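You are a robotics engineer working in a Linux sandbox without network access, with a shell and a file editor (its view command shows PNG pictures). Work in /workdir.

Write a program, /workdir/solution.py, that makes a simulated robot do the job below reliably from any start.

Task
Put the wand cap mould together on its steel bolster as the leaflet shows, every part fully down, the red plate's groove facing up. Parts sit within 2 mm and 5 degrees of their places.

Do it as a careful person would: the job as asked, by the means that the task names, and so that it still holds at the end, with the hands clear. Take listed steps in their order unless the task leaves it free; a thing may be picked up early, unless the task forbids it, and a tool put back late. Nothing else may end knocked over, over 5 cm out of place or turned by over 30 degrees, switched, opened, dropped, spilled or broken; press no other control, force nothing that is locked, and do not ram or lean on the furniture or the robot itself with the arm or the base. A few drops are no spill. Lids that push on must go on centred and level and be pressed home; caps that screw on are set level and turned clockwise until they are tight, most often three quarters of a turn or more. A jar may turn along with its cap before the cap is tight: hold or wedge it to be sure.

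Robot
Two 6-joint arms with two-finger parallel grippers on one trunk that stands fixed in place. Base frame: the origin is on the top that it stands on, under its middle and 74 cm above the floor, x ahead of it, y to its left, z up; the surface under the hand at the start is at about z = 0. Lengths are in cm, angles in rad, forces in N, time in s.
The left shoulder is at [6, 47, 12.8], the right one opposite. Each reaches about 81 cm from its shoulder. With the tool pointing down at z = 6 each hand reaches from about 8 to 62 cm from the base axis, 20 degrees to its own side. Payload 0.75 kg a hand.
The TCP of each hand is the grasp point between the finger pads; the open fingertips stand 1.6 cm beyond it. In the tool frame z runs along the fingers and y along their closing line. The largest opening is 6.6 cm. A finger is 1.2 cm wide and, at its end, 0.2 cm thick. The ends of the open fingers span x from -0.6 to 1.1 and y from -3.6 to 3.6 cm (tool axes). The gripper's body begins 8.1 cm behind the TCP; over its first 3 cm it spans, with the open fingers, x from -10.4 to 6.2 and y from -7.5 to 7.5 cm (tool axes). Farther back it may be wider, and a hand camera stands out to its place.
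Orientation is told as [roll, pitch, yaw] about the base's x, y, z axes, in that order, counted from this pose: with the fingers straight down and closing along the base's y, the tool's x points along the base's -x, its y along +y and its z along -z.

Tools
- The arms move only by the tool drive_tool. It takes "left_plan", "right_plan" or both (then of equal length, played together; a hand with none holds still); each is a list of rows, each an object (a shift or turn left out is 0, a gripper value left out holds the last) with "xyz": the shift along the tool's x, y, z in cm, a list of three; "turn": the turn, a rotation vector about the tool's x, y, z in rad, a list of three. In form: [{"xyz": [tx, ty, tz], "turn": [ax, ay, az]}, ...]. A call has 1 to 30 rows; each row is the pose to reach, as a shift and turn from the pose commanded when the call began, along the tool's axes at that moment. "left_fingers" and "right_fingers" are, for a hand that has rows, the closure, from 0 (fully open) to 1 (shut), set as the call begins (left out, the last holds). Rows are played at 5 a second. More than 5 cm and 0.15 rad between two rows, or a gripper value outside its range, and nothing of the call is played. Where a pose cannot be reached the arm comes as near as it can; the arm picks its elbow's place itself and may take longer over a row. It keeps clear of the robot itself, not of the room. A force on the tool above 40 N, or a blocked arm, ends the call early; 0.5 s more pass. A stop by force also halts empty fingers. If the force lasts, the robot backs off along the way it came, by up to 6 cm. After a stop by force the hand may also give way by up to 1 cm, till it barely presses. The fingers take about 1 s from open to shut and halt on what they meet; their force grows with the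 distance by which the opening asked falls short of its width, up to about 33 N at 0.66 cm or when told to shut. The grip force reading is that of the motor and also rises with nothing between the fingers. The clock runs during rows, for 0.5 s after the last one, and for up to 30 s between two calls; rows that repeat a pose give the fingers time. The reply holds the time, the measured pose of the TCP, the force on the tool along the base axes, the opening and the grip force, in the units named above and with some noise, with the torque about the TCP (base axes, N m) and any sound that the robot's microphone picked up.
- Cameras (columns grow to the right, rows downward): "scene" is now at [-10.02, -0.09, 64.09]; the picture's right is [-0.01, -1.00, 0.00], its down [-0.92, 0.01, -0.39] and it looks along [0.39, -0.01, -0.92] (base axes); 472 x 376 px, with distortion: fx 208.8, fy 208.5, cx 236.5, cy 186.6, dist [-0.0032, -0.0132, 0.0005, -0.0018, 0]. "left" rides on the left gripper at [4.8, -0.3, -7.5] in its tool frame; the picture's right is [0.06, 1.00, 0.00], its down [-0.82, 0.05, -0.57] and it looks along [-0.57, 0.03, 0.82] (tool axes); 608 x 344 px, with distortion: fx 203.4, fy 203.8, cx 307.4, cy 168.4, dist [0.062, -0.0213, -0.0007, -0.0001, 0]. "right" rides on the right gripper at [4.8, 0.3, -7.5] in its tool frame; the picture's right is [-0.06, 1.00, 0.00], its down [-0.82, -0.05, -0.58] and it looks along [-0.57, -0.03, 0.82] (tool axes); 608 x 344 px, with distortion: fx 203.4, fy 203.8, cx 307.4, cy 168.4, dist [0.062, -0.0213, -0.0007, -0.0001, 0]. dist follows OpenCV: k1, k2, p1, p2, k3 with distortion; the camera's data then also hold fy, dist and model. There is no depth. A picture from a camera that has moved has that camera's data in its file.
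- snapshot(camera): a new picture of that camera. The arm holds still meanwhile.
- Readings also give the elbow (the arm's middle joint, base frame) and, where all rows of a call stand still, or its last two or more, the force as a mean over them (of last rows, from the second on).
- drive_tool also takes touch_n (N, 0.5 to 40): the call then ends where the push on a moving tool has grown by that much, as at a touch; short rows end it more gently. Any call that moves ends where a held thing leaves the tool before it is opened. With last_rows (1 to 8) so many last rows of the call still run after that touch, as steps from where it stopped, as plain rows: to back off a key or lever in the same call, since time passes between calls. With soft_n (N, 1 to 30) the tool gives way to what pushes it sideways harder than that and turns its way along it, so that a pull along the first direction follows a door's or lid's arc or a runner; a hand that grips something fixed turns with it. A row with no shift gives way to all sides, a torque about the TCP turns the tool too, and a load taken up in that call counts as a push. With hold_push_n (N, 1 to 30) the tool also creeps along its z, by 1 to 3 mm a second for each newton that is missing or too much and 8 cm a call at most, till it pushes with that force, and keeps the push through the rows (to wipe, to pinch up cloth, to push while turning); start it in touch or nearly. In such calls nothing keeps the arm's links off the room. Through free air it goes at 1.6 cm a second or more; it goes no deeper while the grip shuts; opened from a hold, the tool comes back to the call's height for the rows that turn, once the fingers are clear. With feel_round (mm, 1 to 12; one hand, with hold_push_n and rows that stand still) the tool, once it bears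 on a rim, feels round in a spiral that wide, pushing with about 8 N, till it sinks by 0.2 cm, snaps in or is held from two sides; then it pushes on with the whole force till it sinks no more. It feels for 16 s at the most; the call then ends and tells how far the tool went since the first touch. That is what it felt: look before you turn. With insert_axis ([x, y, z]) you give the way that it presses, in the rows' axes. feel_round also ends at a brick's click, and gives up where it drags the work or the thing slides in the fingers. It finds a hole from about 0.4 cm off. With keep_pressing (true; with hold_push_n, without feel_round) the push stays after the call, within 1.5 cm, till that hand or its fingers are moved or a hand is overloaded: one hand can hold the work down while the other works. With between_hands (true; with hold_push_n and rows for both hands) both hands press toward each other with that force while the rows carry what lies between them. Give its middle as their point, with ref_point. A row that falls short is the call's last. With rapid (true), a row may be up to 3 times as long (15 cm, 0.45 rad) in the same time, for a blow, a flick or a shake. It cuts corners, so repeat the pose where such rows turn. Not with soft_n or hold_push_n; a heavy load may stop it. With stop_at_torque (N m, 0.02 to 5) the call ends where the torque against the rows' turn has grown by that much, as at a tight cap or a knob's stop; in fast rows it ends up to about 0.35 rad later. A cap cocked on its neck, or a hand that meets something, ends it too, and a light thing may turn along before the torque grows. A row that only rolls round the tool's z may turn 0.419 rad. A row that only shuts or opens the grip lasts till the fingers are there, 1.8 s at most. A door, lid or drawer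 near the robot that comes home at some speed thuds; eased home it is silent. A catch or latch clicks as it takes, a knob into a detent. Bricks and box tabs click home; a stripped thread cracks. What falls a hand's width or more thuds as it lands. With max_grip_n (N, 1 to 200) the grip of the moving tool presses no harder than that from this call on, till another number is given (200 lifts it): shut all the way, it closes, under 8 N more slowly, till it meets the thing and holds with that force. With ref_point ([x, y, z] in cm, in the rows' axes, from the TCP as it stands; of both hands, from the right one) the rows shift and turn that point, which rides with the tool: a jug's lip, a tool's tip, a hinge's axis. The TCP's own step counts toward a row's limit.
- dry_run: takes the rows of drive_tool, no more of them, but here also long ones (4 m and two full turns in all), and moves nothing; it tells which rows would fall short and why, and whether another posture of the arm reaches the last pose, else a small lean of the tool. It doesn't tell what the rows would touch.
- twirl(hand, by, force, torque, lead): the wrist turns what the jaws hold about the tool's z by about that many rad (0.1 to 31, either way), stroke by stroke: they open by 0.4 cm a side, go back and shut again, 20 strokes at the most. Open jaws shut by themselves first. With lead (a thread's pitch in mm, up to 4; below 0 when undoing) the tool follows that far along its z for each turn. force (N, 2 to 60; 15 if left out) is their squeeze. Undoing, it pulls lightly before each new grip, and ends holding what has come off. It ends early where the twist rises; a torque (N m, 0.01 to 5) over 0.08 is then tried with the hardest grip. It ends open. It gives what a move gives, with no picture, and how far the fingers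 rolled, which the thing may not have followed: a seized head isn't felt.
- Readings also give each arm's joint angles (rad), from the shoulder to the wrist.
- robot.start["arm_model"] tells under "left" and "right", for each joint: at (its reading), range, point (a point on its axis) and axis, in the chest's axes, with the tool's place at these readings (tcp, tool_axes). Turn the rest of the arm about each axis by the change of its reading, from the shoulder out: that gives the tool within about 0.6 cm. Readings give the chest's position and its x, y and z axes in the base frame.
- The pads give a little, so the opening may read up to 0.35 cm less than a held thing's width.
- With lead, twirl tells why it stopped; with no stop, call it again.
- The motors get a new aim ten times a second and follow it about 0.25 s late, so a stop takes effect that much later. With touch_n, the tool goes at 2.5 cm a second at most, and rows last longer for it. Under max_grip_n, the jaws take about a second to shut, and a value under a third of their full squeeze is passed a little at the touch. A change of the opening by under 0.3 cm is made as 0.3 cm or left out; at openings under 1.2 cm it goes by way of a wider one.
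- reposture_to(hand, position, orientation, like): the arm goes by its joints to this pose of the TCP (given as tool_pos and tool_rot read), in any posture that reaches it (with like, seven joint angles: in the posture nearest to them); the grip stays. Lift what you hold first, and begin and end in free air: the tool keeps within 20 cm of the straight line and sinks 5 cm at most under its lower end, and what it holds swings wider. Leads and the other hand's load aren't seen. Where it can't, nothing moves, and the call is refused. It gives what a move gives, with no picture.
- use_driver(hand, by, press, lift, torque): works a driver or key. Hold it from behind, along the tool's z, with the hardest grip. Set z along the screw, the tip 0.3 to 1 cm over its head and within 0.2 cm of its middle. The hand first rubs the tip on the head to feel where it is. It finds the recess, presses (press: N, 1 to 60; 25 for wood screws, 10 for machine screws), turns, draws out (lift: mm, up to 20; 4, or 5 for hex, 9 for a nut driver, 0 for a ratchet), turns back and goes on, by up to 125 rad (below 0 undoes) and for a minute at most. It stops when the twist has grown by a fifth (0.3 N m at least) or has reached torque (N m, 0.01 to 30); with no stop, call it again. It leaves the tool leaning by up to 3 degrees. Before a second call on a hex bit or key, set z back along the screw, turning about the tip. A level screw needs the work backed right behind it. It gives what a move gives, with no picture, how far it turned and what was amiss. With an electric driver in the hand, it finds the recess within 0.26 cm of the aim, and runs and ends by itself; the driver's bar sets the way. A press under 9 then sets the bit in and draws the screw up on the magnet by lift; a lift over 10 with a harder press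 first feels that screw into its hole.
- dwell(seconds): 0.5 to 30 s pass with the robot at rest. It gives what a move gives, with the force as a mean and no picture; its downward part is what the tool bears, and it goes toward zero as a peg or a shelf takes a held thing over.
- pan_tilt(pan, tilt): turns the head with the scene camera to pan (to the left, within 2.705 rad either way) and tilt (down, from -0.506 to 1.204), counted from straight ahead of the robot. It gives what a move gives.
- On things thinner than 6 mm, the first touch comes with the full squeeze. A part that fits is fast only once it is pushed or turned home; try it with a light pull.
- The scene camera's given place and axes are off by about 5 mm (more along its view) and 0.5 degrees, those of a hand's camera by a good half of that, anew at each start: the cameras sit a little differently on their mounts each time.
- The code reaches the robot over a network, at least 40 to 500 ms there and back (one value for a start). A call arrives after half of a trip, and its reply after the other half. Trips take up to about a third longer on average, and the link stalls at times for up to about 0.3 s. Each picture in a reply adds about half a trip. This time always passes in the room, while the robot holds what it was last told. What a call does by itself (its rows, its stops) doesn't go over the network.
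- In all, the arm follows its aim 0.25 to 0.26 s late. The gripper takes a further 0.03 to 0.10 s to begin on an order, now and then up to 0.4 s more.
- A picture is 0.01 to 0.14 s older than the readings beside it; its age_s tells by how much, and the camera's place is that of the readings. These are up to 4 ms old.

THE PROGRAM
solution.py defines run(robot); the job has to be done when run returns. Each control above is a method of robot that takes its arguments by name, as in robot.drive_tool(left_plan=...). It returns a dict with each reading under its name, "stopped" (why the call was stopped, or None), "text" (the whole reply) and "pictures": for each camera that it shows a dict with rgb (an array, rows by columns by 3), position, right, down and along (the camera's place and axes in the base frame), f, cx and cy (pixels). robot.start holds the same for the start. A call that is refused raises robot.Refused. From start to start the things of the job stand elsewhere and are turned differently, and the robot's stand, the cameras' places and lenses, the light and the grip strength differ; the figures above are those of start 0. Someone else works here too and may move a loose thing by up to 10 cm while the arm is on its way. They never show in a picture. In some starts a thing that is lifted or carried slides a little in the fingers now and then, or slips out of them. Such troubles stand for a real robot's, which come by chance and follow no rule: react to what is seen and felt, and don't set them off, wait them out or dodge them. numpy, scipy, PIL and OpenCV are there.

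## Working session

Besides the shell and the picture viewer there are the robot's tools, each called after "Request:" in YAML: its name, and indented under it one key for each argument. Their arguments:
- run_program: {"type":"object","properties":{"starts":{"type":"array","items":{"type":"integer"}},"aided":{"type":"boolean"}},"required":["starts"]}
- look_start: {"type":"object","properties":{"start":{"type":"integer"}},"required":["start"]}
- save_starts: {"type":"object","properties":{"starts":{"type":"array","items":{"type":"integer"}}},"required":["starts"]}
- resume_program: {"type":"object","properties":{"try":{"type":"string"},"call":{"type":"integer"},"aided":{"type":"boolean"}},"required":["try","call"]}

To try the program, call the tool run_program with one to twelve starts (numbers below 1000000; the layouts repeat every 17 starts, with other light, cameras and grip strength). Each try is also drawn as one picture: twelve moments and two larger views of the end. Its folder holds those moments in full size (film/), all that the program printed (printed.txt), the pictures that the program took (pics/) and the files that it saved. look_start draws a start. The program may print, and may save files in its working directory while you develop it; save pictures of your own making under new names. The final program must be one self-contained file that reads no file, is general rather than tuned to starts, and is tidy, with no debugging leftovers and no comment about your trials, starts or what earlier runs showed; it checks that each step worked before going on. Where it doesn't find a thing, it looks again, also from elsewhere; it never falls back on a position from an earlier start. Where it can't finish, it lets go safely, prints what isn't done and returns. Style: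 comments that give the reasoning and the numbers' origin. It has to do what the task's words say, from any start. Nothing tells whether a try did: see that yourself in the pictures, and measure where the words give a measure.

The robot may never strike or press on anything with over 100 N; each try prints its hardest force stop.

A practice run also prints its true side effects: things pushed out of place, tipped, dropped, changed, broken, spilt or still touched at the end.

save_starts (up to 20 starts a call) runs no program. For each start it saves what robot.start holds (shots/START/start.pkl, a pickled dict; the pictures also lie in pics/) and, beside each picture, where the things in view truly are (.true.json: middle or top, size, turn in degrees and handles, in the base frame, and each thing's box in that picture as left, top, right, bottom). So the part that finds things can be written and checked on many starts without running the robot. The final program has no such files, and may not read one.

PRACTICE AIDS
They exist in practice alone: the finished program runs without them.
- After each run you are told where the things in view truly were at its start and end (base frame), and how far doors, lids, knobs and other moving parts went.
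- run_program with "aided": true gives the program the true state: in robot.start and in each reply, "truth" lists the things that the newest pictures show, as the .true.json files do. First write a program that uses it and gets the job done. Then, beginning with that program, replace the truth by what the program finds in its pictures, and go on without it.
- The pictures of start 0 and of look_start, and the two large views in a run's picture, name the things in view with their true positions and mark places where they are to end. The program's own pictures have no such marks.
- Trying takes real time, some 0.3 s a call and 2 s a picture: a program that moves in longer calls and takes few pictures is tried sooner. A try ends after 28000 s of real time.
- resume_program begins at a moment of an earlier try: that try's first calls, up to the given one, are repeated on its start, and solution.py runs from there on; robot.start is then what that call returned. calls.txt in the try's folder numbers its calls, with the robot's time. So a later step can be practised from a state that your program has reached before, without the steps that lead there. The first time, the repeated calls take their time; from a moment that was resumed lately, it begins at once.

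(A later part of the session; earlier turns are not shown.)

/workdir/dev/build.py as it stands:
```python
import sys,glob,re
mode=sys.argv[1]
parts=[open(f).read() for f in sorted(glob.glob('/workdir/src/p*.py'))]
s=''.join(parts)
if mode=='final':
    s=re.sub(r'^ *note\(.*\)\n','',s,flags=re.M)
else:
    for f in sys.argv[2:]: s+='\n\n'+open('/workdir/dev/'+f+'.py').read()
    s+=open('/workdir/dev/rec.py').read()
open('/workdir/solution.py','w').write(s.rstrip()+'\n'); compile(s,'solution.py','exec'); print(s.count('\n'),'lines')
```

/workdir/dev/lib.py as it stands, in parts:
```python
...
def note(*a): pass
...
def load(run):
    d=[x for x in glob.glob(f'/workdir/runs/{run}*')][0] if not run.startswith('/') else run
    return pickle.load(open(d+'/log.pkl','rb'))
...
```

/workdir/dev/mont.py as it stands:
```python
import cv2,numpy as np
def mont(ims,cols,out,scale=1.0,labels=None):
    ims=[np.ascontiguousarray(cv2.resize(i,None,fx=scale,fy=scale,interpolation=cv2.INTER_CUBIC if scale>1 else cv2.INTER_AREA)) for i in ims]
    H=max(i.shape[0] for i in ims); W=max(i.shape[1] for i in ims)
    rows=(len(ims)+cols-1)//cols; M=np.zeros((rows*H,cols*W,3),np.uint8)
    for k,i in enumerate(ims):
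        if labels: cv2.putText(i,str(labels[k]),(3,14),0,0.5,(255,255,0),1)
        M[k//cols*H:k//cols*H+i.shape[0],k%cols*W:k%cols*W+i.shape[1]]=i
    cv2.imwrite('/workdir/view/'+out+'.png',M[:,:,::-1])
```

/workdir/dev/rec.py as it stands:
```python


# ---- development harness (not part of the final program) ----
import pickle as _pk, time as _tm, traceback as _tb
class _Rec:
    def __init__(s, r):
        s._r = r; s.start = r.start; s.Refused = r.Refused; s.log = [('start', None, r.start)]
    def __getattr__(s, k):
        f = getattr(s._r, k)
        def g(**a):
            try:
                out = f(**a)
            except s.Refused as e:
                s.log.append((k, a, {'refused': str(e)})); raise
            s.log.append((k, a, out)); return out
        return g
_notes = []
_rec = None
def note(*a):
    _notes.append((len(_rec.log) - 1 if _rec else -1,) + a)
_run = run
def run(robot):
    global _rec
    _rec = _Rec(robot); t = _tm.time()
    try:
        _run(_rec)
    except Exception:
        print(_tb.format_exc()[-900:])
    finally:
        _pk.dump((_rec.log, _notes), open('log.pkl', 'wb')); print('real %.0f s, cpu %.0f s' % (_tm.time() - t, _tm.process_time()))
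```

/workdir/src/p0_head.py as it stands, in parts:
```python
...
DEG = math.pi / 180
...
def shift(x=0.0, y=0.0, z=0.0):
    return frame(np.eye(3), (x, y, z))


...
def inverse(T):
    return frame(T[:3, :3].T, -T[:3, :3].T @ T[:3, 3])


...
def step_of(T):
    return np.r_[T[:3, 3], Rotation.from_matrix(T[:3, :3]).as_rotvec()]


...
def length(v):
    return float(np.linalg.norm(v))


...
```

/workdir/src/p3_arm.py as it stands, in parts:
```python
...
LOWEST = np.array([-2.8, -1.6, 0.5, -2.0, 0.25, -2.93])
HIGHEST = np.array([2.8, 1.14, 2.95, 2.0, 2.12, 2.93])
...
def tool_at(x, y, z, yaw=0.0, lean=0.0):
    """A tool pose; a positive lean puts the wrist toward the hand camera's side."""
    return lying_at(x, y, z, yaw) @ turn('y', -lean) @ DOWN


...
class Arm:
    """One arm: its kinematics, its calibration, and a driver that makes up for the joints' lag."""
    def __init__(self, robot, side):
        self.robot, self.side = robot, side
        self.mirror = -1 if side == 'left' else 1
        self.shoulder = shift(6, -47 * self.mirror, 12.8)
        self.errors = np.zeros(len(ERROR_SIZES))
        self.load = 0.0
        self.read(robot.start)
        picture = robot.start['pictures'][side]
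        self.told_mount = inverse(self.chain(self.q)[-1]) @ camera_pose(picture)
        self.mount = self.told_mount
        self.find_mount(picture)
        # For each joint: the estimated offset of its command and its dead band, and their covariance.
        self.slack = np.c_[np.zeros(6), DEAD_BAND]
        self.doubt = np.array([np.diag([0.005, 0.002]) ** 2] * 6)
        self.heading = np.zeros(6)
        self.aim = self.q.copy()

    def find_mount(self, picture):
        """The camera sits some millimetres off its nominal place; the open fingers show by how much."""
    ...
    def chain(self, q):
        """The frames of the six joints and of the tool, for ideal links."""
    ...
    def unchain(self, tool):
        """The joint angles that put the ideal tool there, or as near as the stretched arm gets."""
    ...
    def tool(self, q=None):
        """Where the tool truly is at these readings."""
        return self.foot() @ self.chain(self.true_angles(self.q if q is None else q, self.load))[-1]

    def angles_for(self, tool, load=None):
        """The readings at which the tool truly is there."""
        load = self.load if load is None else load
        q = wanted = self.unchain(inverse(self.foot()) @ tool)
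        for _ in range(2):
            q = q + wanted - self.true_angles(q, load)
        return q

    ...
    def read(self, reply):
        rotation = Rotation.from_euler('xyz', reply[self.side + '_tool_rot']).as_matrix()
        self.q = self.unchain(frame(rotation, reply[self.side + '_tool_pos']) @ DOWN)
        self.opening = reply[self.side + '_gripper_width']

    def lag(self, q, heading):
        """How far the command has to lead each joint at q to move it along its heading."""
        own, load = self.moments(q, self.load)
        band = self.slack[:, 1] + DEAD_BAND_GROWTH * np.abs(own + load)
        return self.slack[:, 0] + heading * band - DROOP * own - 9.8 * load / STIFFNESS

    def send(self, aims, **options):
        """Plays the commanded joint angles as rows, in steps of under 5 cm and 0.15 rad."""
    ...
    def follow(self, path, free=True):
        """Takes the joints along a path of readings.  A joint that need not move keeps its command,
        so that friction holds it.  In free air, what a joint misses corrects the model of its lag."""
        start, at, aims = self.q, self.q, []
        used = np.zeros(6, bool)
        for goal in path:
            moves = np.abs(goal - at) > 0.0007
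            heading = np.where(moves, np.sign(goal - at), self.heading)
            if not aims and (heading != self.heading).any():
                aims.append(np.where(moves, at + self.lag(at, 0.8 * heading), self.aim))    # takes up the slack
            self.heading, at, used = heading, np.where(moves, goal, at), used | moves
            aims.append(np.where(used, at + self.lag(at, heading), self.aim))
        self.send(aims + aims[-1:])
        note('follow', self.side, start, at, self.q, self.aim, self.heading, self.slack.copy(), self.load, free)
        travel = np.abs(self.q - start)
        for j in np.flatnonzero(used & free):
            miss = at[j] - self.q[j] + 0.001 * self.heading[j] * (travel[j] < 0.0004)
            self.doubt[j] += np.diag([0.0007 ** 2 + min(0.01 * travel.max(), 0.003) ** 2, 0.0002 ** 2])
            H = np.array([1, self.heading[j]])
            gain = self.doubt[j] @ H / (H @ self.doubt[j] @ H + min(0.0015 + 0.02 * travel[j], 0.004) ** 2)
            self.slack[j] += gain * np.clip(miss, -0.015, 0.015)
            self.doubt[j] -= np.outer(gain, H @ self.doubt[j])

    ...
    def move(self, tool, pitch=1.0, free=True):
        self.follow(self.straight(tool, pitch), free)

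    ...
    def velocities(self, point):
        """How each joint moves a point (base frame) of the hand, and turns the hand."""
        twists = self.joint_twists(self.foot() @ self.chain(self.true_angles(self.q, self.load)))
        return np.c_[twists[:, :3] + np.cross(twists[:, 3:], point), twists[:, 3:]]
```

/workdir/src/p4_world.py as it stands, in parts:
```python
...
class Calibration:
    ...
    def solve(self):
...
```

```bash
cd /workdir; python - <<'E'
s=open('src/p3_arm.py').read()
s=s.replace("""        self.send(aims + aims[-1:])
""","""        # The robot leaves its motors' aims as they are while the command is within about 1 mm and
        # 0.01 rad of them.  A twitch inside the shoulder's dead band moves nothing but renews them.
        twitch = np.array([0, TW * (self.heading[1] or 1), 0, 0, 0, 0])
        self.send(aims + [aims[-1] - twitch, aims[-1], aims[-1]])
""")
open('src/p3_arm.py','w').write(s)
E
cat > dev/x5.py <<'E'
TW=0
def sweep(arm,tool):
    q1=arm.angles_for(tool); n=int(max(np.abs(q1-arm.q).max()/.09,length(tool[:3,3]-arm.tool()[:3,3])/2.5))+3
    arm.follow([arm.q+(q1-arm.q)*(1-math.cos(t))/2 for t in np.linspace(0,math.pi,n+1)[1:]])
def run(robot):
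    global TW
    arms={h:Arm(robot,h) for h in('left','right')}; L,R=arms['left'],arms['right']; rg=np.random.default_rng(0); TW=.008
    sweep(L,tool_at(25,38,25))
    for P in (tool_at(30,4,14,-70*DEG,-25*DEG),tool_at(25,-25,14,0,-15*DEG)):
      for TW in (.008,.014):
        sweep(R,shift(z=4)@P); R.move(P)
        for i in range(22):
            d=np.zeros(6); d[3:5]=rg.choice([-1,1],2)*rg.uniform(.001,.007,2); q=R.q.copy(); a=R.aim.copy(); T=R.tool(); want=R.tool(q+d)
            R.follow([R.q+d]); note('t',TW,d,R.aim-a,R.q-q,step_of(inverse(want)@R.tool()))
        for i in range(6):
            g=shift(z=-.4)@R.tool(); R.move(g); note('m',TW,step_of(inverse(g)@R.tool()),(R.tool()-g)[:3,3])
E
python dev/build.py dev x5
```

```text
759 lines
```

Request:
run_program:
  starts: [0]
  aided: true

```text
start 0: the program ran to its end; ended at 222 s after 121 calls; force stops 0; side effects: none; picture: runs/008_start0/film.png
truly, at the start (base frame, cm): mould bolster middle [32.4, 2.9, 1.2], turned -89.0 degrees; gold stripper plate middle [34.8, 36.0, 2.1], turned 0.0 degrees; silver cavity plate middle [22.6, -4.7, 1.1], turned -97.0 degrees; red runner plate middle [34.8, 44.5, 2.1], turned 0.0 degrees; blue top plate middle [34.8, 27.5, 2.3], turned 0.0 degrees; core pin middle [15.6, -8.9, 2.3], turned -10.0 degrees; core pin middle [43.0, -14.4, 2.3], turned 23.0 degrees; core pin middle [8.6, -27.7, 2.3], turned -112.0 degrees; core pin middle [18.3, -22.5, 2.3], turned -127.0 degrees; guide pillar middle [36.8, -14.5, 4.1], turned -90.0 degrees; guide bush middle [36.8, -24.9, 1.7], turned -90.0 degrees; guide pillar middle [36.8, -19.7, 4.1], turned -90.0 degrees; guide bush middle [41.8, 3.5, 1.1], turned 3.0 degrees; sprue bush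 middle [24.1, -36.6, 1.4], turned -138.0 degrees; locating ring middle [37.7, -45.0, 0.6], turned -167.0 degrees; plate board middle [34.8, 31.7, 0.8], turned -90.0 degrees
truly, at the end (base frame, cm): mould bolster middle [32.4, 2.9, 1.2], turned -89.0 degrees; gold stripper plate middle [34.8, 36.0, 2.1], turned 0.0 degrees; silver cavity plate middle [22.6, -4.7, 1.1], turned -97.0 degrees; red runner plate middle [34.8, 44.5, 2.1], turned 0.0 degrees; blue top plate middle [34.8, 27.5, 2.3], turned 0.0 degrees; core pin middle [15.6, -8.9, 2.3], turned -10.0 degrees; core pin middle [43.0, -14.4, 2.3], turned 23.0 degrees; core pin middle [8.6, -27.7, 2.3], turned -112.0 degrees; core pin middle [18.3, -22.5, 2.3], turned -127.0 degrees; guide pillar middle [36.8, -14.5, 4.1], turned -90.0 degrees; guide bush middle [36.8, -24.9, 1.7], turned -90.0 degrees; guide pillar middle [36.8, -19.7, 4.1], turned -90.0 degrees; guide bush middle [41.8, 3.5, 1.1], turned 3.0 degrees; sprue bush middle [24.1, -36.6, 1.4], turned -138.0 degrees; locating ring middle [37.7, -45.0, 0.6], turned -167.0 degrees; core rack middle [33.8, -25.3, 0.7], turned -90.0 degrees
real 104 s, cpu 2 s
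```

```bash
cd /workdir; cat > /tmp/a.py <<'E'
exec(open('/workdir/dev/lib.py').read())
np.set_printoptions(precision=1,formatter={'float':lambda x:'%5.1f'%x})
log,notes=load('008_start0'); prev=None
T=[n for n in notes if n[1]=='t']
for n in T[:22]: print(n[3][3:5]*1e3,n[4][3:5]*1e3,n[5]*1e3,n[6][:3]*10)
for k in range(4): print(np.sqrt(np.mean([n[6]**2 for n in T[22*k+2:22*k+22]],0))*[10,10,10,1e3,1e3,1e3])
for n in notes:
    if n[1]=='m': print(n[2],n[4]*10,n[3][3:]*1e3,end=' | ')
print([n for n in notes if n[1]=='follow'][-1][8].T*1e3)
E
python /tmp/a.py
```

```text
[  2.6   1.2] [  3.2   6.2] [  0.4   2.0  -2.1  -0.9   8.0   4.4] [ -1.0  -0.5   0.5]
[ -5.9  -6.5] [-13.9  -8.9] [ -0.0   1.4  -0.6  -8.5  -9.5  -0.0] [ -0.3   0.9   0.5]
[  5.4   4.3] [  9.6   4.9] [ -0.2  -0.4  -2.1   6.1   6.2  -2.4] [  0.5   0.0  -0.8]
[  5.9   1.0] [  6.3   1.9] [ -0.2   2.0   6.1   6.1  -0.3   0.4] [ -2.0  -0.7   2.6]
[ -1.2   5.4] [ -5.4   5.2] [  0.5  -1.7   2.4  -4.2   9.5   2.7] [ -1.0  -1.0  -0.1]
[  6.2  -4.2] [  7.9  -2.2] [  0.2   0.6  -6.2   2.5  -1.2   0.1] [  0.6   0.8  -1.3]
[ -3.5  -1.2] [ -9.5   0.0] [ -0.8   2.2  -3.0  -3.5  -0.4   0.8] [ -0.1   0.7   0.2]
[ -5.0  -4.9] [ -5.0  -5.0] [  0.3  -0.3   0.5  -3.8  -2.0  -2.2] [ -0.1  -0.8   0.1]
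[ -3.3   7.0] [ -2.6  11.7] [ -0.2   0.2   2.9  -4.7   6.3   0.5] [ -1.0  -0.1   0.8]
[  5.1   4.9] [  8.2   4.6] [ -0.1  -0.7   1.6   4.6   7.4  -0.1] [ -0.7  -0.6   0.1]
[  3.3   1.8] [  3.1   3.3] [ -0.1   0.1   0.3   1.3  -2.3  -0.7] [ -0.0   0.9   0.1]
[  4.2   2.9] [  3.0   0.4] [ -0.0   1.3  -1.8   6.1   0.3  -2.0] [  0.8   0.6   0.2]
[ -6.3  -6.6] [ -9.4 -11.6] [ -0.5  -1.0   2.3  -3.1 -11.7   3.7] [  0.5   0.3   0.0]
[  4.4  -2.9] [ 11.2  -5.7] [  0.6   1.8  -8.1   2.1   1.0  -1.8] [  1.2   0.7  -1.1]
[  3.0   3.3] [  1.7   8.7] [ -0.5  -0.6   4.0  10.4   3.8  -2.5] [  0.0  -1.3   0.6]
[ -2.4   4.7] [ -2.3   5.0] [ -0.1   0.3  -0.7  -5.0   6.0   3.7] [ -0.5   0.2  -0.1]
[ -6.0  -5.7] [ -7.4  -7.8] [ -0.1   1.7  -2.7  -4.1  -4.9   1.6] [  0.5   0.2   0.1]
[ -6.3  -1.4] [ -5.2  -0.9] [ -0.1  -1.2   2.9  -5.8  -2.8  -0.4] [ -0.3  -0.3   0.1]
[  1.9  -3.7] [  6.7  -4.6] [ -0.2   1.4  -1.3   3.6  -2.2  -1.5] [  0.1  -0.1   0.3]
[  2.4   1.3] [  3.3   5.2] [ -0.2  -0.9   2.1   0.1   2.6  -0.5] [ -0.9  -0.3   0.0]
[  2.2  -1.5] [  1.4  -3.6] [  0.9  -0.1   7.5   2.1  -9.0  -0.6] [ -0.8  -0.3   2.1]
[  2.8   5.0] [  2.8   1.9] [ -0.5   0.5  -0.1   1.3   1.5  -1.1] [ -0.1   1.0   0.1]
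[  0.8   0.6   0.9   2.7   2.5   2.5]
[  1.2   0.4   0.9   2.1   3.2   2.1]
[  0.4   0.4   0.2   2.0   1.7   1.3]
[  0.5   0.4   0.2   1.8   1.8   2.1]
0.008 [ -0.3  -0.1  -0.9] [  1.8  -1.9   2.8] | 0.008 [ -0.8  -1.4  -2.8] [  6.4  -5.0  -0.8] | 0.008 [  0.4   0.5   2.3] [ -2.4   1.0   0.9] | 0.008 [ -0.2  -0.7   1.7] [  1.0   0.0   0.0] | 0.008 [  0.2   0.6   1.9] [ -3.4   2.0   0.9] | 0.008 [  0.4   0.3   0.3] [ -1.2   0.1   2.7] | 0.014 [ -0.5  -1.9  -2.1] [  4.0  -5.0  -0.0] | 0.014 [ -0.2  -0.1   0.3] [ -2.0   1.0   0.0] | 0.014 [  0.1  -0.8  -1.2] [  0.0  -2.0  -0.0] | 0.014 [ -0.8  -1.0   0.8] [  2.0  -1.0  -0.0] | 0.014 [  0.3   0.3  -0.4] [  4.8  -2.0  -1.8] | 0.014 [  0.9  -0.2   0.1] [ -9.0  -2.0  -0.0] | 0.008 [  0.0   0.2  -0.8] [  0.6   3.0  -2.0] | 0.008 [ -1.1  -1.0  -1.5] [  1.7   0.0   1.0] | 0.008 [ -0.1  -0.4  -0.1] [ -2.2  -0.9   3.8] | 0.008 [  0.0  -0.2   0.2] [ -0.0  -2.0   0.0] | 0.008 [ -0.0   0.3  -1.1] [  0.0   2.0  -0.0] | 0.008 [  0.8   0.4   1.7] [ -1.5  -2.1  -4.7] | 0.014 [  0.1   0.3  -0.2] [ -0.0   1.0   0.0] | 0.014 [  0.4   0.2  -0.8] [ -0.9   1.0   2.9] | 0.014 [ -0.2  -0.5  -1.1] [  1.0   0.0  -0.0] | 0.014 [ -0.8  -0.6  -0.8] [  0.0  -2.0  -0.0] | 0.014 [  0.3  -0.2  -0.4] [ -0.0  -0.0   0.0] | 0.014 [  0.1   0.1   0.8] [ -1.0  -2.0  -0.0] | [[  1.2  11.3  -4.5  -2.0   6.3   2.2]
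 [  2.1   9.5   2.6   0.8   1.2   1.2]]
```

```bash
cd /workdir; cat > dev/x5.py <<'E'
TW=.008
def sweep(arm,tool):
    q1=arm.angles_for(tool); n=int(max(np.abs(q1-arm.q).max()/.09,length(tool[:3,3]-arm.tool()[:3,3])/2.5))+3
    arm.follow([arm.q+(q1-arm.q)*(1-math.cos(t))/2 for t in np.linspace(0,math.pi,n+1)[1:]])
def fine(R,d,band,n=3,tail=2):
    # from centred commands: go to the band edge plus d, then centre again; shoulder dithers in its band
    c=R.centre; hd=np.sign(d)*(np.abs(d)>3e-4); edge=c+hd*band; rows=[]
    tw=np.array([0,.005*(-1 if hd[1]>0 else 1),0,0,0,0])
    rows.append(c+.8*hd*band)
    for i in range(n): rows.append(edge+d*(i+1)/n+tw*((n-i+1)%2)*1.6)
    for i in range(tail): rows+=[edge+d+tw*1.6,edge+d]
    q=R.q.copy(); rows+=[edge+d,c+d+tw,c+d-tw,c+d]; R.send(rows); R.centre=c+d
    return R.q-q
def run(robot):
    arms={h:Arm(robot,h) for h in('left','right')}; L,R=arms['left'],arms['right']; rg=np.random.default_rng(0)
    R.aim=R.unchain(tool_at(*R.chain(R.q)[-1][:3,3]+[0,0,.3]))
    P=tool_at(31,7,14,-70*DEG,-25*DEG); band=np.array([.003,.022,.007,.003,.003,.003])
    for name,J in(('wrist',[3,4]),('we',[0,2]),('ww',[0,4])):
      for rep in range(5):
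        sweep(R,shift(z=3)@P); R.move(P); R.centre=R.aim-R.heading*band*.8; R.send([R.centre]*2)
        g=R.tool()[:3,3]+np.r_[rg.uniform(-.2,.2,2),0]; E=[]
        for i in range(3):
            p=R.tool()[:3,3]; V=R.velocities(p); d=np.zeros(6); d[J]=np.linalg.solve(V[J,:2].T,(g-p)[:2]); got=fine(R,d,band,2,1); E.append((R.tool()[:3,3]-g)[:2]); note('f',name,d,got)
        p=R.tool()[:3,3]; V=R.velocities(p); d=np.zeros(6); d[1]=-.6/V[1,2]; got=fine(R,d,band,3,0); note('f','down',d,got)
        note('t',name,np.array(E),R.tool()[:3,3]-p-d@V[:,:3])
        R.heading[:]=0
E
python dev/build.py dev x5; python - <<'E'
import pickle
print([(pickle.load(open(f'/workdir/shots/{s}/start.pkl','rb'))['right_tool_rot']) for s in range(17)])
E
```

```text
769 lines
[[-0.009, 0.009, 0.002], [-0.011, 0.005, 0.0], [-0.012, 0.007, 0.001], [-0.009, 0.009, 0.002], [-0.011, 0.007, 0.0], [-0.007, 0.005, 0.003], [-0.009, 0.003, 0.0], [-0.009, 0.009, 0.0], [-0.009, 0.009, 0.004], [-0.006, 0.005, 0.002], [-0.011, 0.005, 0.0], [-0.007, 0.007, 0.003], [-0.009, 0.011, 0.004], [-0.014, 0.009, 0.002], [-0.009, 0.003, 0.002], [-0.011, 0.007, 0.0], [-0.01, 0.007, 0.0]]
```

Request:
run_program:
  starts: [0,3]
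  aided: true

```text
start 0: the program ran to its end; ended at 242 s after 105 calls; force stops 0; side effects: none; picture: runs/009_start0/film.png
truly, at the start (base frame, cm): mould bolster middle [32.4, 2.9, 1.2], turned -89.0 degrees; gold stripper plate middle [34.8, 36.0, 2.1], turned 0.0 degrees; silver cavity plate middle [22.6, -4.7, 1.1], turned -97.0 degrees; red runner plate middle [34.8, 44.5, 2.1], turned 0.0 degrees; blue top plate middle [34.8, 27.5, 2.3], turned 0.0 degrees; core pin middle [15.6, -8.9, 2.3], turned -10.0 degrees; core pin middle [43.0, -14.4, 2.3], turned 23.0 degrees; core pin middle [8.6, -27.7, 2.3], turned -112.0 degrees; core pin middle [18.3, -22.5, 2.3], turned -127.0 degrees; guide pillar middle [36.8, -14.5, 4.1], turned -90.0 degrees; guide bush middle [36.8, -24.9, 1.7], turned -90.0 degrees; guide pillar middle [36.8, -19.7, 4.1], turned -90.0 degrees; guide bush middle [41.8, 3.5, 1.1], turned 3.0 degrees; sprue bush middle [24.1, -36.6, 1.4], turned -138.0 degrees; locating ring middle [37.7, -45.0, 0.6], turned -167.0 degrees; plate board middle [34.8, 31.7, 0.8], turned -90.0 degrees
truly, at the end (base frame, cm): mould bolster middle [32.4, 2.9, 1.2], turned -89.0 degrees; gold stripper plate middle [34.8, 36.0, 2.1], turned 0.0 degrees; silver cavity plate middle [22.6, -4.7, 1.1], turned -97.0 degrees; red runner plate middle [34.8, 44.5, 2.1], turned 0.0 degrees; blue top plate middle [34.8, 27.5, 2.3], turned 0.0 degrees; core pin middle [15.6, -8.9, 2.3], turned -10.0 degrees; core pin middle [43.0, -14.4, 2.3], turned 23.0 degrees; core pin middle [8.6, -27.7, 2.3], turned -112.0 degrees; core pin middle [18.3, -22.5, 2.3], turned -127.0 degrees; guide pillar middle [36.8, -14.5, 4.1], turned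 -90.0 degrees; guide bush middle [36.8, -24.9, 1.7], turned -90.0 degrees; guide pillar middle [36.8, -19.7, 4.1], turned -90.0 degrees; guide bush middle [41.8, 3.5, 1.1], turned 3.0 degrees; sprue bush middle [24.1, -36.6, 1.4], turned -138.0 degrees; locating ring middle [37.7, -45.0, 0.6], turned -167.0 degrees; plate board middle [34.8, 31.7, 0.8], turned -90.0 degrees
real 115 s, cpu 2 s

start 3: the program ran to its end; ended at 4 s after 1 calls; force stops 0; side effects: none; picture: runs/009_start3/film.png
truly, at the start (base frame, cm): mould bolster middle [31.1, 2.5, 1.2], turned -114.0 degrees; gold stripper plate middle [33.9, 36.1, 2.1], turned -3.0 degrees; silver cavity plate middle [33.0, 19.1, 2.7], turned -3.0 degrees; red runner plate middle [34.3, 44.6, 2.1], turned -3.0 degrees; blue top plate middle [33.4, 27.6, 2.3], turned -3.0 degrees; core pin middle [44.2, -38.1, 2.3], turned 23.0 degrees; core pin middle [54.2, -22.8, 2.3], turned 13.0 degrees; core pin middle [16.8, -33.6, 2.3], turned -94.0 degrees; core pin middle [21.4, -23.5, 2.3], turned -18.0 degrees; guide pillar middle [36.8, -14.5, 4.1], turned -90.0 degrees; guide bush middle [36.8, -24.9, 1.7], turned -90.0 degrees; guide pillar middle [36.8, -19.7, 4.1], turned -90.0 degrees; guide bush middle [44.6, -23.4, 1.1], turned 92.0 degrees; sprue bush middle [11.0, -28.6, 1.4], turned 8.0 degrees; locating ring middle [38.6, -45.9, 0.6], turned 119.0 degrees; core rack middle [33.8, -25.3, 0.7], turned -90.0 degrees
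truly, at the end (base frame, cm): mould bolster middle [31.1, 2.5, 1.2], turned -114.0 degrees; gold stripper plate middle [33.9, 36.1, 2.1], turned -3.0 degrees; silver cavity plate middle [33.0, 19.1, 2.7], turned -3.0 degrees; red runner plate middle [34.3, 44.6, 2.1], turned -3.0 degrees; blue top plate middle [33.4, 27.6, 2.3], turned -3.0 degrees; core pin middle [44.2, -38.1, 2.3], turned 23.0 degrees; core pin middle [54.2, -22.8, 2.3], turned 13.0 degrees; core pin middle [16.8, -33.6, 2.3], turned -94.0 degrees; core pin middle [21.4, -23.5, 2.3], turned -18.0 degrees; guide pillar middle [36.8, -14.5, 4.1], turned -90.0 degrees; guide bush middle [36.8, -24.9, 1.7], turned -90.0 degrees; guide pillar middle [36.8, -19.7, 4.1], turned -90.0 degrees; guide bush middle [44.6, -23.4, 1.1], turned 92.0 degrees; sprue bush middle [11.0, -28.6, 1.4], turned 8.0 degrees; locating ring middle [38.6, -45.9, 0.6], turned 119.0 degrees; mould leaflet middle [58.5, 3.5, 13.3], turned -79.0 degrees
 (most recent call last):
  File "solution.py", line 765, in run
    _run(_rec)
    ~~~~^^^^^^
  File "solution.py", line 733, in run
    sweep(R,shift(z=3)@P); R.move(P); R.centre=R.aim-R.heading*band*.8; R.send([R.centre]*2)
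    ~~~~~^^^^^^^^^^^^^^^^
  File "solution.py", line 717, in sweep
    arm.follow([arm.q+(q1-arm.q)*(1-math.cos(t))/2 for t in np.linspace(0,math.pi,n+1)[1:]])
    ~~~~~~~~~~^^^^^^^^^^^^^^^^^^^^^^^^^^^^^^^^^^^^^^^^^^^^^^^^^^^^^^^^^^^^^^^^^^^^^^^^^^^^^^
  File "solution.py", line 630, in follow
    self.send(aims + [aims[-1] - twitch, aims[-1], aims[-1]])
    ~~~~~~~~~^^^^^^^^^^^^^^^^^^^^^^^^^^^^^^^^^^^^^^^^^^^^^^^^
  File "solution.py", line 613, in send
    raise Trouble(f"the {self.side} arm was stopped: {reply['stopped'] or short[0]}")
<run_path>.Trouble: the right arm was stopped: row 16 (row 16: the arm would meet the other arm; short by 0.9 cm and 0.035 rad)

real 2 s, cpu 1 s
```

```bash
cd /workdir; cat > /tmp/a.py <<'E'
exec(open('/workdir/dev/lib.py').read())
np.set_printoptions(precision=1,formatter={'float':lambda x:'%5.1f'%x})
for s in(0,3):
  log,notes=load(f'009_start{s}')
  for n in notes:
    if n[1]=='t': print(n[2],np.linalg.norm(n[3],axis=1)*10,n[4]*10)
  for name,J in(('wrist',[3,4]),('we',[0,2]),('ww',[0,4]),('down',[1])):
    F=[n for n in notes if n[1]=='f' and n[2]==name]; d=np.array([n[3] for n in F])*1e3; g=np.array([n[4] for n in F])*1e3
    print(name,'rms',np.sqrt(((g-d)**2).mean(0)),'mean',(g-d).mean(0),'over',((g-d)*np.sign(d)).mean(0))
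E
python /tmp/a.py
```

```text
wrist [  1.0   0.3   0.4] [ -1.2  -1.0  -3.1]
wrist [  0.6   0.1   0.5] [ -0.6   0.6   3.9]
wrist [  0.9   0.5   0.8] [  0.1   0.5   3.2]
wrist [  0.8   1.6   0.5] [  0.4  -0.1   4.4]
wrist [  0.8   0.6   0.8] [  0.4  -0.4   0.9]
we [  1.0   1.9   1.5] [ -0.4   0.3   2.6]
we [  1.2   1.2   1.6] [  0.6   1.1   6.4]
we [  1.0   0.3   1.2] [ -1.9  -0.2   3.5]
we [  2.2   1.8   2.1] [  0.5  -0.6  -6.0]
we [  0.7   1.5   1.5] [  0.6   0.1  -1.6]
ww [  1.0   0.5   0.9] [  1.0   1.3   2.7]
ww [  0.4   0.8   0.4] [ -0.3   0.7   0.6]
ww [  2.1   1.5   2.1] [ -0.9  -0.3   0.4]
ww [  0.9   1.4   1.1] [ -0.5  -1.8  -1.5]
ww [  0.3   1.8   1.6] [ -0.5  -1.6   0.9]
wrist rms [  0.6   0.9   7.0   2.0   6.6   3.0] mean [  0.2  -0.2  -0.3  -0.9  -0.1   0.8] over [  0.0   0.0   0.0   0.4   4.2   0.0]
we rms [  1.8   1.6   7.5   2.2   6.9   3.1] mean [ -0.6  -0.8   1.6   0.2  -1.9  -0.4] over [  1.2   0.0   2.7   0.0   0.0   0.0]
ww rms [  1.4   1.6  10.6   1.6   7.3   4.0] mean [  0.1  -0.6  -0.2  -0.3   0.1   0.5] over [  0.6   0.0   0.0   0.0   1.4   0.0]
down rms [  1.1   5.1   8.8   2.9   4.9   3.3] mean [  0.4  -2.3   0.4  -0.9   0.1   0.1] over [  0.0  -2.3   0.0   0.0   0.0   0.0]
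wrist rms nan mean nan over nan
we rms nan mean nan over nan
ww rms nan mean nan over nan
down rms nan mean nan over nan/tmp/a.py:9: RuntimeWarning: Mean of empty slice.
  print(name,'rms',np.sqrt(((g-d)**2).mean(0)),'mean',(g-d).mean(0),'over',((g-d)*np.sign(d)).mean(0))
numpy/_core/_methods.py:144: RuntimeWarning: invalid value encountered in scalar divide
  ret = ret.dtype.type(ret / rcount)
```

```bash
cd /workdir; cat > /tmp/a.py <<'E'
exec(open('/workdir/dev/lib.py').read())
np.set_printoptions(precision=1,formatter={'float':lambda x:'%5.1f'%x})
log,notes=load(f'009_start0')
for n in [n for n in notes if n[1]=='f'][:20]: print(n[2][:2],n[3]*1e3,n[4]*1e3,log[n[0]][2]['time_s']-log[n[0]-1][2]['time_s'],len(log[n[0]][1]['right_plan']))
E
python /tmp/a.py
```

```text
wr [  0.0   0.0   0.0  -5.5   2.6   0.0] [  0.1  -1.3  -6.0  -8.3   3.6   4.6] 2.5 9
wr [  0.0   0.0   0.0   2.1   4.6   0.0] [  0.5   1.8   4.5   2.3  -0.3   0.6] 2.6000000000000014 9
wr [  0.0   0.0   0.0  -1.4   0.6   0.0] [  0.5  -0.7 -15.4  -2.2  14.1   4.4] 2.599999999999998 9
do [  0.0  10.2   0.0   0.0   0.0   0.0] [ -0.4   6.5  17.0   4.5  -8.7  -7.2] 2.3000000000000007 8
wr [  0.0   0.0   0.0   1.8  13.5   0.0] [  0.6   1.2  -5.7  -2.5  16.6   2.7] 2.6000000000000014 9
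wr [  0.0   0.0   0.0   1.9   2.0   0.0] [ -0.3  -1.8   2.9   3.3  -0.2   2.2] 2.5 9
wr [  0.0   0.0   0.0  -0.1  -0.5   0.0] [  0.4  -0.0   7.2   1.0  -9.7  -2.3] 2.6000000000000014 9
do [  0.0  10.2   0.0   0.0   0.0   0.0] [  2.1   5.6  -4.2  -2.6   1.8   0.3] 2.299999999999997 8
wr [  0.0   0.0   0.0  -0.1 -10.7   0.0] [  1.6  -0.3  -0.8  -0.2 -10.9   1.9] 2.5 9
wr [  0.0   0.0   0.0  -5.2   0.4   0.0] [  0.1   0.8 -10.3  -5.9   7.3   2.9] 2.6000000000000014 9
wr [  0.0   0.0   0.0  -0.4   2.7   0.0] [  0.2   0.1   0.9  -2.7   5.6  -3.1] 2.6999999999999957 9
do [  0.0  10.1   0.0   0.0   0.0   0.0] [  0.2   5.1  -0.1   0.5  -2.8   5.7] 2.4000000000000057 8
wr [  0.0   0.0   0.0   1.1  -5.2   0.0] [  0.8  -0.3  -2.3  -1.5  -7.7   1.1] 2.5999999999999943 9
wr [  0.0   0.0   0.0  -0.1   4.3   0.0] [ -0.5   0.4   1.7  -1.9  10.6   2.0] 2.5 9
wr [  0.0   0.0   0.0   3.5  -7.6   0.0] [  0.6  -0.7  14.2   5.8 -22.0  -1.8] 2.5 9
do [  0.0  10.1   0.0   0.0   0.0   0.0] [ -0.4   4.6  -3.8  -1.2   2.7  -2.2] 2.4000000000000057 8
wr [  0.0   0.0   0.0   4.9  -8.2   0.0] [ -0.5   0.1   1.1   2.8 -11.1   2.1] 2.5 9
wr [  0.0   0.0   0.0   3.8   2.0   0.0] [ -0.2  -1.1  -1.5   5.3   6.2   1.1] 2.5999999999999943 9
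wr [  0.0   0.0   0.0  -1.0  -2.8   0.0] [ -0.4  -0.5   5.7  -3.2  -6.3  -6.6] 2.5 9
do [  0.0  10.1   0.0   0.0   0.0   0.0] [ -1.3  11.5  -5.6   0.5   6.3   1.3] 2.4000000000000057 8
```

```bash
cd /workdir; python - <<'E'
s=open('src/p3_arm.py').read()
s=s.replace("""        self.aim = self.q.copy()

    def find_mount""","""        self.aim = self.q + 0.6 * self.lag(self.q, self.heading)       # friction holds part of the droop

    def find_mount""")
open('src/p3_arm.py','w').write(s)
E
cat > dev/x5.py <<'E'
TW=0
def sweep(arm,tool):
    q1=arm.angles_for(tool); n=int(max(np.abs(q1-arm.q).max()/.09,length(tool[:3,3]-arm.tool()[:3,3])/2.5))+3
    arm.follow([arm.q+(q1-arm.q)*(1-math.cos(t))/2 for t in np.linspace(0,math.pi,n+1)[1:]])
def run(robot):
    global TW
    arms={h:Arm(robot,h) for h in('left','right')}; L,R=arms['left'],arms['right']; rg=np.random.default_rng(0)
    sweep(L,tool_at(25,38,25))
    for ip,P in enumerate((tool_at(31,6,12,-70*DEG,-25*DEG),tool_at(28,-3,12,-70*DEG,-25*DEG))):
      for rep in range(2):
        for name in('V1','V2','V3','V4'):
            TW=0; sweep(R,shift(z=5)@P); R.move(shift(*rg.uniform(-.15,.15,2),1.8)@P); E=[]
            for i in range(8):
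                here=R.tool(); e=P[:3,3]-here[:3,3]; dz=-.15 if name=='V4' else -.3
                if name in('V1','V2'):
                    TW=.008*(name=='V2'); q=R.angles_for(shift(e[0],e[1],dz)@here); q[1]=max(q[1],R.q[1]); R.follow([q])
                else:
                    a=R.unchain(shift(e[0]*.8,e[1]*.8,dz)@R.chain(R.aim)[-1]); R.send([a,a])
                E.append(step_of(R.tool()@inverse(shift(*R.tool()[:3,3]-P[:3,3])@P))*[0,0,0,1,1,1]+np.r_[(R.tool()-P)[:3,3],0,0,0])
            note('t',name,ip,np.array(E))
E
python dev/build.py dev x5
```

```text
763 lines
```

Request:
run_program:
  starts: [0,3]
  aided: true

```text
start 0: the program ran to its end; ended at 265 s after 161 calls; force stops 0; side effects: none; picture: runs/010_start0/film.png
truly, at the start (base frame, cm): mould bolster middle [32.4, 2.9, 1.2], turned -89.0 degrees; gold stripper plate middle [34.8, 36.0, 2.1], turned 0.0 degrees; silver cavity plate middle [22.6, -4.7, 1.1], turned -97.0 degrees; red runner plate middle [34.8, 44.5, 2.1], turned 0.0 degrees; blue top plate middle [34.8, 27.5, 2.3], turned 0.0 degrees; core pin middle [15.6, -8.9, 2.3], turned -10.0 degrees; core pin middle [43.0, -14.4, 2.3], turned 23.0 degrees; core pin middle [8.6, -27.7, 2.3], turned -112.0 degrees; core pin middle [18.3, -22.5, 2.3], turned -127.0 degrees; guide pillar middle [36.8, -14.5, 4.1], turned -90.0 degrees; guide bush middle [36.8, -24.9, 1.7], turned -90.0 degrees; guide pillar middle [36.8, -19.7, 4.1], turned -90.0 degrees; guide bush middle [41.8, 3.5, 1.1], turned 3.0 degrees; sprue bush middle [24.1, -36.6, 1.4], turned -138.0 degrees; locating ring middle [37.7, -45.0, 0.6], turned -167.0 degrees; plate board middle [34.8, 31.7, 0.8], turned -90.0 degrees
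truly, at the end (base frame, cm): mould bolster middle [32.4, 2.9, 1.2], turned -89.0 degrees; gold stripper plate middle [34.8, 36.0, 2.1], turned 0.0 degrees; silver cavity plate middle [22.6, -4.7, 1.1], turned -97.0 degrees; red runner plate middle [34.8, 44.5, 2.1], turned 0.0 degrees; blue top plate middle [34.8, 27.5, 2.3], turned 0.0 degrees; core pin middle [15.6, -8.9, 2.3], turned -10.0 degrees; core pin middle [43.0, -14.4, 2.3], turned 23.0 degrees; core pin middle [8.6, -27.7, 2.3], turned -112.0 degrees; core pin middle [18.3, -22.5, 2.3], turned -127.0 degrees; guide pillar middle [36.8, -14.5, 4.1], turned -90.0 degrees; guide bush middle [36.8, -24.9, 1.7], turned -90.0 degrees; guide pillar middle [36.8, -19.7, 4.1], turned -90.0 degrees; guide bush middle [41.8, 3.5, 1.1], turned 3.0 degrees; sprue bush middle [24.1, -36.6, 1.4], turned -138.0 degrees; locating ring middle [37.7, -45.0, 0.6], turned -167.0 degrees; core rack middle [33.8, -25.3, 0.7], turned -90.0 degrees
real 148 s, cpu 1 s

start 3: the program ran to its end; ended at 257 s after 161 calls; force stops 0; side effects: none; picture: runs/010_start3/film.png
truly, at the start (base frame, cm): mould bolster middle [31.1, 2.5, 1.2], turned -114.0 degrees; gold stripper plate middle [33.9, 36.1, 2.1], turned -3.0 degrees; silver cavity plate middle [33.0, 19.1, 2.7], turned -3.0 degrees; red runner plate middle [34.3, 44.6, 2.1], turned -3.0 degrees; blue top plate middle [33.4, 27.6, 2.3], turned -3.0 degrees; core pin middle [44.2, -38.1, 2.3], turned 23.0 degrees; core pin middle [54.2, -22.8, 2.3], turned 13.0 degrees; core pin middle [16.8, -33.6, 2.3], turned -94.0 degrees; core pin middle [21.4, -23.5, 2.3], turned -18.0 degrees; guide pillar middle [36.8, -14.5, 4.1], turned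 -90.0 degrees; guide bush middle [36.8, -24.9, 1.7], turned -90.0 degrees; guide pillar middle [36.8, -19.7, 4.1], turned -90.0 degrees; guide bush middle [44.6, -23.4, 1.1], turned 92.0 degrees; sprue bush middle [11.0, -28.6, 1.4], turned 8.0 degrees; locating ring middle [38.6, -45.9, 0.6], turned 119.0 degrees; core rack middle [33.8, -25.3, 0.7], turned -90.0 degrees
truly, at the end (base frame, cm): mould bolster middle [31.1, 2.5, 1.2], turned -114.0 degrees; gold stripper plate middle [33.9, 36.1, 2.1], turned -3.0 degrees; silver cavity plate middle [33.0, 19.1, 2.7], turned -3.0 degrees; red runner plate middle [34.3, 44.6, 2.1], turned -3.0 degrees; blue top plate middle [33.4, 27.6, 2.3], turned -3.0 degrees; core pin middle [44.2, -38.1, 2.3], turned 23.0 degrees; core pin middle [54.2, -22.8, 2.3], turned 13.0 degrees; core pin middle [16.8, -33.6, 2.3], turned -94.0 degrees; core pin middle [21.4, -23.5, 2.3], turned -18.0 degrees; guide pillar middle [36.8, -14.5, 4.1], turned -90.0 degrees; guide bush middle [36.8, -24.9, 1.7], turned -90.0 degrees; guide pillar middle [36.8, -19.7, 4.1], turned -90.0 degrees; guide bush middle [44.6, -23.4, 1.1], turned 92.0 degrees; sprue bush middle [11.0, -28.6, 1.4], turned 8.0 degrees; locating ring middle [38.6, -45.9, 0.6], turned 119.0 degrees; core rack middle [33.8, -25.3, 0.7], turned -90.0 degrees
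real 139 s, cpu 2 s
```

```bash
cd /workdir; cat > /tmp/a.py <<'E'
exec(open('/workdir/dev/lib.py').read())
np.set_printoptions(precision=1,formatter={'float':lambda x:'%4.1f'%x})
N=[n for s in(0,3) for n in load(f'010_start{s}')[1] if n[1]=='t']
for name in('V1','V2','V3','V4'):
  for ip in(0,1):
    E=np.array([n[4] for n in N if n[2]==name and n[3]==ip]); l=np.linalg.norm(E[:,:,:2],axis=2)*10
    print(name,ip,'lat by step',np.sqrt((l**2).mean(0)),'rms %.2f max %.1f'%(np.sqrt((l[:,2:]**2).mean()),l[:,2:].max()),'dz %.1f+-%.1f'%(np.diff(E[:,:,2]).mean()*10,np.diff(E[:,:,2]).std()*10),'rot',np.sqrt((E[:,2:,3:]**2).mean((0,1)))*57)
E
python /tmp/a.py
```

```text
V1 0 lat by step [ 1.0  0.9  0.8  0.8  0.6  0.7  0.6  0.6] rms 0.67 max 1.2 dz -3.0+-1.4 rot [ 0.3  0.4  0.2]
V1 1 lat by step [ 1.0  0.6  0.5  0.4  0.5  0.7  0.5  0.5] rms 0.51 max 1.3 dz -3.2+-0.7 rot [ 0.2  0.2  0.2]
V2 0 lat by step [ 1.2  0.9  0.9  1.1  1.5  0.9  1.2  0.9] rms 1.11 max 2.2 dz -4.6+-2.5 rot [ 0.5  0.6  0.4]
V2 1 lat by step [ 0.8  0.6  1.0  0.7  0.6  0.8  1.0  0.9] rms 0.85 max 1.7 dz -3.1+-1.2 rot [ 0.2  0.2  0.2]
V3 0 lat by step [ 2.0  1.3  1.0  1.3  1.1  0.8  0.8  0.8] rms 1.00 max 2.2 dz -2.6+-1.8 rot [ 0.5  0.3  0.3]
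V3 1 lat by step [ 1.5  0.9  0.6  1.1  1.2  1.1  0.7  0.6] rms 0.91 max 2.1 dz -2.8+-0.9 rot [ 0.2  0.2  0.2]
V4 0 lat by step [ 1.6  0.8  0.8  0.9  0.8  0.8  0.7  0.7] rms 0.79 max 1.3 dz -1.2+-1.6 rot [ 0.4  0.3  0.3]
V4 1 lat by step [ 0.5  0.5  0.9  0.9  0.9  1.0  0.6  0.6] rms 0.83 max 1.5 dz -1.4+-1.1 rot [ 0.2  0.2  0.2]
```

```bash
cd /workdir; python - <<'E'
s=open('src/p3_arm.py').read()
a=s.index("        # The robot leaves its motors' aims"); b=s.index("        note('follow'")
s=s[:a]+"        self.send(aims + aims[-1:])\n"+s[b:]
open('src/p3_arm.py','w').write(s)
E
cat > dev/x5.py <<'E'
def sweep(arm,tool):
    q1=arm.angles_for(tool); n=int(max(np.abs(q1-arm.q).max()/.09,length(tool[:3,3]-arm.tool()[:3,3])/2.5))+3
    arm.follow([arm.q+(q1-arm.q)*(1-math.cos(t))/2 for t in np.linspace(0,math.pi,n+1)[1:]])
def run(robot):
    arms={h:Arm(robot,h) for h in('left','right')}; L,R=arms['left'],arms['right']; rg=np.random.default_rng(0)
    sweep(L,tool_at(25,38,25)); sweep(R,tool_at(28,-25,16)); n=0
    while n<420:
        trunk=n%2; z=rg.uniform(3,16); yaw=rg.uniform(-3.14,3.14); lean=rg.choice([-45,-25,-10,0,15,45])*DEG
        a=rg.uniform(-1.7,.9) if trunk else rg.uniform(-.5,1.8); c=np.array([0,0]) if trunk else np.array([6,-47]); d=np.array([math.cos(a),math.sin(a)])
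        Q=[R.unchain(tool_at(*(c+d*r),z,yaw,lean)) for r in np.arange(27,6,-1.)]
        ok=[((q>LOWEST)&(q<HIGHEST)).all() and abs(q[5]-Q[0][5])<2 for q in Q]+[False]; Q=Q[:ok.index(False)]
        if len(Q)<5: continue
        n+=1; Q=list(np.linspace(R.aim,Q[0],8)[1:-1])+Q; back=inverse(R.chain(R.aim)[-1]); S=[step_of(back@R.chain(q)[-1]).tolist() for q in Q]
        try: r=robot.dry_run(right_plan=[{'xyz':s[:3],'turn':s[3:]} for s in S]); note('d',Q,r['text'])
        except robot.Refused as e: print(e)
        if n<3: print(r)
E
python dev/build.py dev x5
```

```text
756 lines
```

Request:
run_program:
  starts: [0]
  aided: true

```text
start 0: the program ran to its end; ended at 106 s after 422 calls; force stops 0; side effects: none; picture: runs/011_start0/film.png
truly, at the start (base frame, cm): mould bolster middle [32.4, 2.9, 1.2], turned -89.0 degrees; gold stripper plate middle [34.8, 36.0, 2.1], turned 0.0 degrees; silver cavity plate middle [22.6, -4.7, 1.1], turned -97.0 degrees; red runner plate middle [34.8, 44.5, 2.1], turned 0.0 degrees; blue top plate middle [34.8, 27.5, 2.3], turned 0.0 degrees; core pin middle [15.6, -8.9, 2.3], turned -10.0 degrees; core pin middle [43.0, -14.4, 2.3], turned 23.0 degrees; core pin middle [8.6, -27.7, 2.3], turned -112.0 degrees; core pin middle [18.3, -22.5, 2.3], turned -127.0 degrees; guide pillar middle [36.8, -14.5, 4.1], turned -90.0 degrees; guide bush middle [36.8, -24.9, 1.7], turned -90.0 degrees; guide pillar middle [36.8, -19.7, 4.1], turned -90.0 degrees; guide bush middle [41.8, 3.5, 1.1], turned 3.0 degrees; sprue bush middle [24.1, -36.6, 1.4], turned -138.0 degrees; locating ring middle [37.7, -45.0, 0.6], turned -167.0 degrees; plate board middle [34.8, 31.7, 0.8], turned -90.0 degrees
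truly, at the end (base frame, cm): mould bolster middle [32.4, 2.9, 1.2], turned -89.0 degrees; gold stripper plate middle [34.8, 36.0, 2.1], turned 0.0 degrees; silver cavity plate middle [22.6, -4.7, 1.1], turned -97.0 degrees; red runner plate middle [34.8, 44.5, 2.1], turned 0.0 degrees; blue top plate middle [34.8, 27.5, 2.3], turned 0.0 degrees; core pin middle [15.6, -8.9, 2.3], turned -10.0 degrees; core pin middle [43.0, -14.4, 2.3], turned 23.0 degrees; core pin middle [8.6, -27.7, 2.3], turned -112.0 degrees; core pin middle [18.3, -22.5, 2.3], turned -127.0 degrees; guide pillar middle [36.8, -14.5, 4.1], turned -90.0 degrees; guide bush middle [36.8, -24.9, 1.7], turned -90.0 degrees; guide pillar middle [36.8, -19.7, 4.1], turned -90.0 degrees; guide bush middle [41.8, 3.5, 1.1], turned 3.0 degrees; sprue bush middle [24.1, -36.6, 1.4], turned -138.0 degrees; locating ring middle [37.7, -45.0, 0.6], turned -167.0 degrees; core rack middle [33.8, -25.3, 0.7], turned -90.0 degrees
d meet the robot's body; short by 2.8 cm and 0.262 rad; no clear posture reaches the last pose from here)", 'right hand would fall short': "row 7, 8, 9, 10, 11, 12, 13, 14, 15, 16, 17, 18, 19, 20, 21, 22, 23, 24, 25, 26, 27 (row 7: the arm would meet the robot's body; short by 2.8 cm and 0.262 rad; no clear posture reaches the last pose from here)", 'truth': [{'name': 'mould bolster', 'centre': [32.4, 2.9, 1.2], 'size': [19.0, 8.4, 2.4], 'yaw': -89.0, 'tilt': 0, 'foot_top_z': [0.0, 2.4]}, {'name': 'gold stripper plate', 'centre': [34.8, 36.0, 2.1], 'size': [16.6, 5.4, 1.0], 'yaw': 0.0, 'tilt': 0, 'foot_top_z': [1.6, 2.6]}, {'name': 'silver cavity plate', 'centre': [22.6, -4.7, 1.1], 'size': [16.6, 5.4, 2.2], 'yaw': -97.0, 'tilt': 0, 'foot_top_z': [0.0, 2.2]}, {'name': 'red runner plate',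 'centre': [34.8, 44.5, 2.1], 'size': [16.6, 5.4, 1.0], 'yaw': 0.0, 'tilt': 0, 'foot_top_z': [1.6, 2.6]}, {'name': 'blue top plate', 'centre': [34.8, 27.5, 2.3], 'size': [16.6, 5.4, 1.4], 'yaw': 0.0, 'tilt': 0, 'foot_top_z': [1.6, 3.0]}, {'name': 'core pin', 'centre': [15.6, -8.9, 2.3], 'size': [2.0, 2.0, 4.5], 'yaw': -10.0, 'tilt': 0, 'foot_top_z': [0.0, 4.5]}, {'name': 'core pin', 'centre': [43.0, -14.4, 2.3], 'size': [2.0, 2.0, 4.5], 'yaw': 23.0, 'tilt': 0, 'foot_top_z': [0.0, 4.5]}, {'name': 'core pin', 'centre': [8.6, -27.7, 2.3], 'size': [2.0, 2.0, 4.5], 'yaw': -112.0, 'tilt': 0, 'foot_top_z': [0.0, 4.5]}, {'name': 'core pin', 'centre': [18.3, -22.5, 2.3], 'size': [2.0, 2.0, 4.5], 'yaw': -127.0, 'tilt': 0, 'foot_top_z': [0.0, 4.5]}, {'name': 'guide pillar', 'centre': [36.8, -14.5, 4.1], 'size': [1.6, 1.6, 7.0], 'yaw': -90.0, 'tilt': 0, 'foot_top_z': [0.6, 7.6]}, {'name': 'guide bush', 'centre': [36.8, -24.9, 1.7], 'size': [1.7, 1.7, 2.2], 'yaw': -90.0, 'tilt': 0, 'foot_top_z': [0.6, 2.8]}, {'name': 'guide pillar', 'centre': [36.8, -19.7, 4.1], 'size': [1.6, 1.6, 7.0], 'yaw': -90.0, 'tilt': 0, 'foot_top_z': [0.6, 7.6]}, {'name': 'guide bush', 'centre': [41.8, 3.5, 1.1], 'size': [1.7, 1.7, 2.2], 'yaw': 3.0, 'tilt': 0, 'foot_top_z': [0.0, 2.2]}, {'name': 'sprue bush', 'centre': [24.1, -36.6, 1.4], 'size': [2.4, 2.4, 2.8], 'yaw': -138.0, 'tilt': 0, 'foot_top_z': [0.0, 2.8]}, {'name': 'locating ring', 'centre': [37.7, -45.0, 0.6], 'size': [4.6, 4.6, 1.1], 'yaw': -167.0, 'tilt': 0, 'foot_top_z': [0.0, 1.1]}, {'name': 'core rack', 'centre': [33.8, -25.3, 0.7], 'size': [29.0, 13.0, 1.4], 'yaw': -90.0, 'tilt': 0, 'foot_top_z': [0.0, 1.4]}], 'pictures': {}}
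real 223 s, cpu 4 s
```

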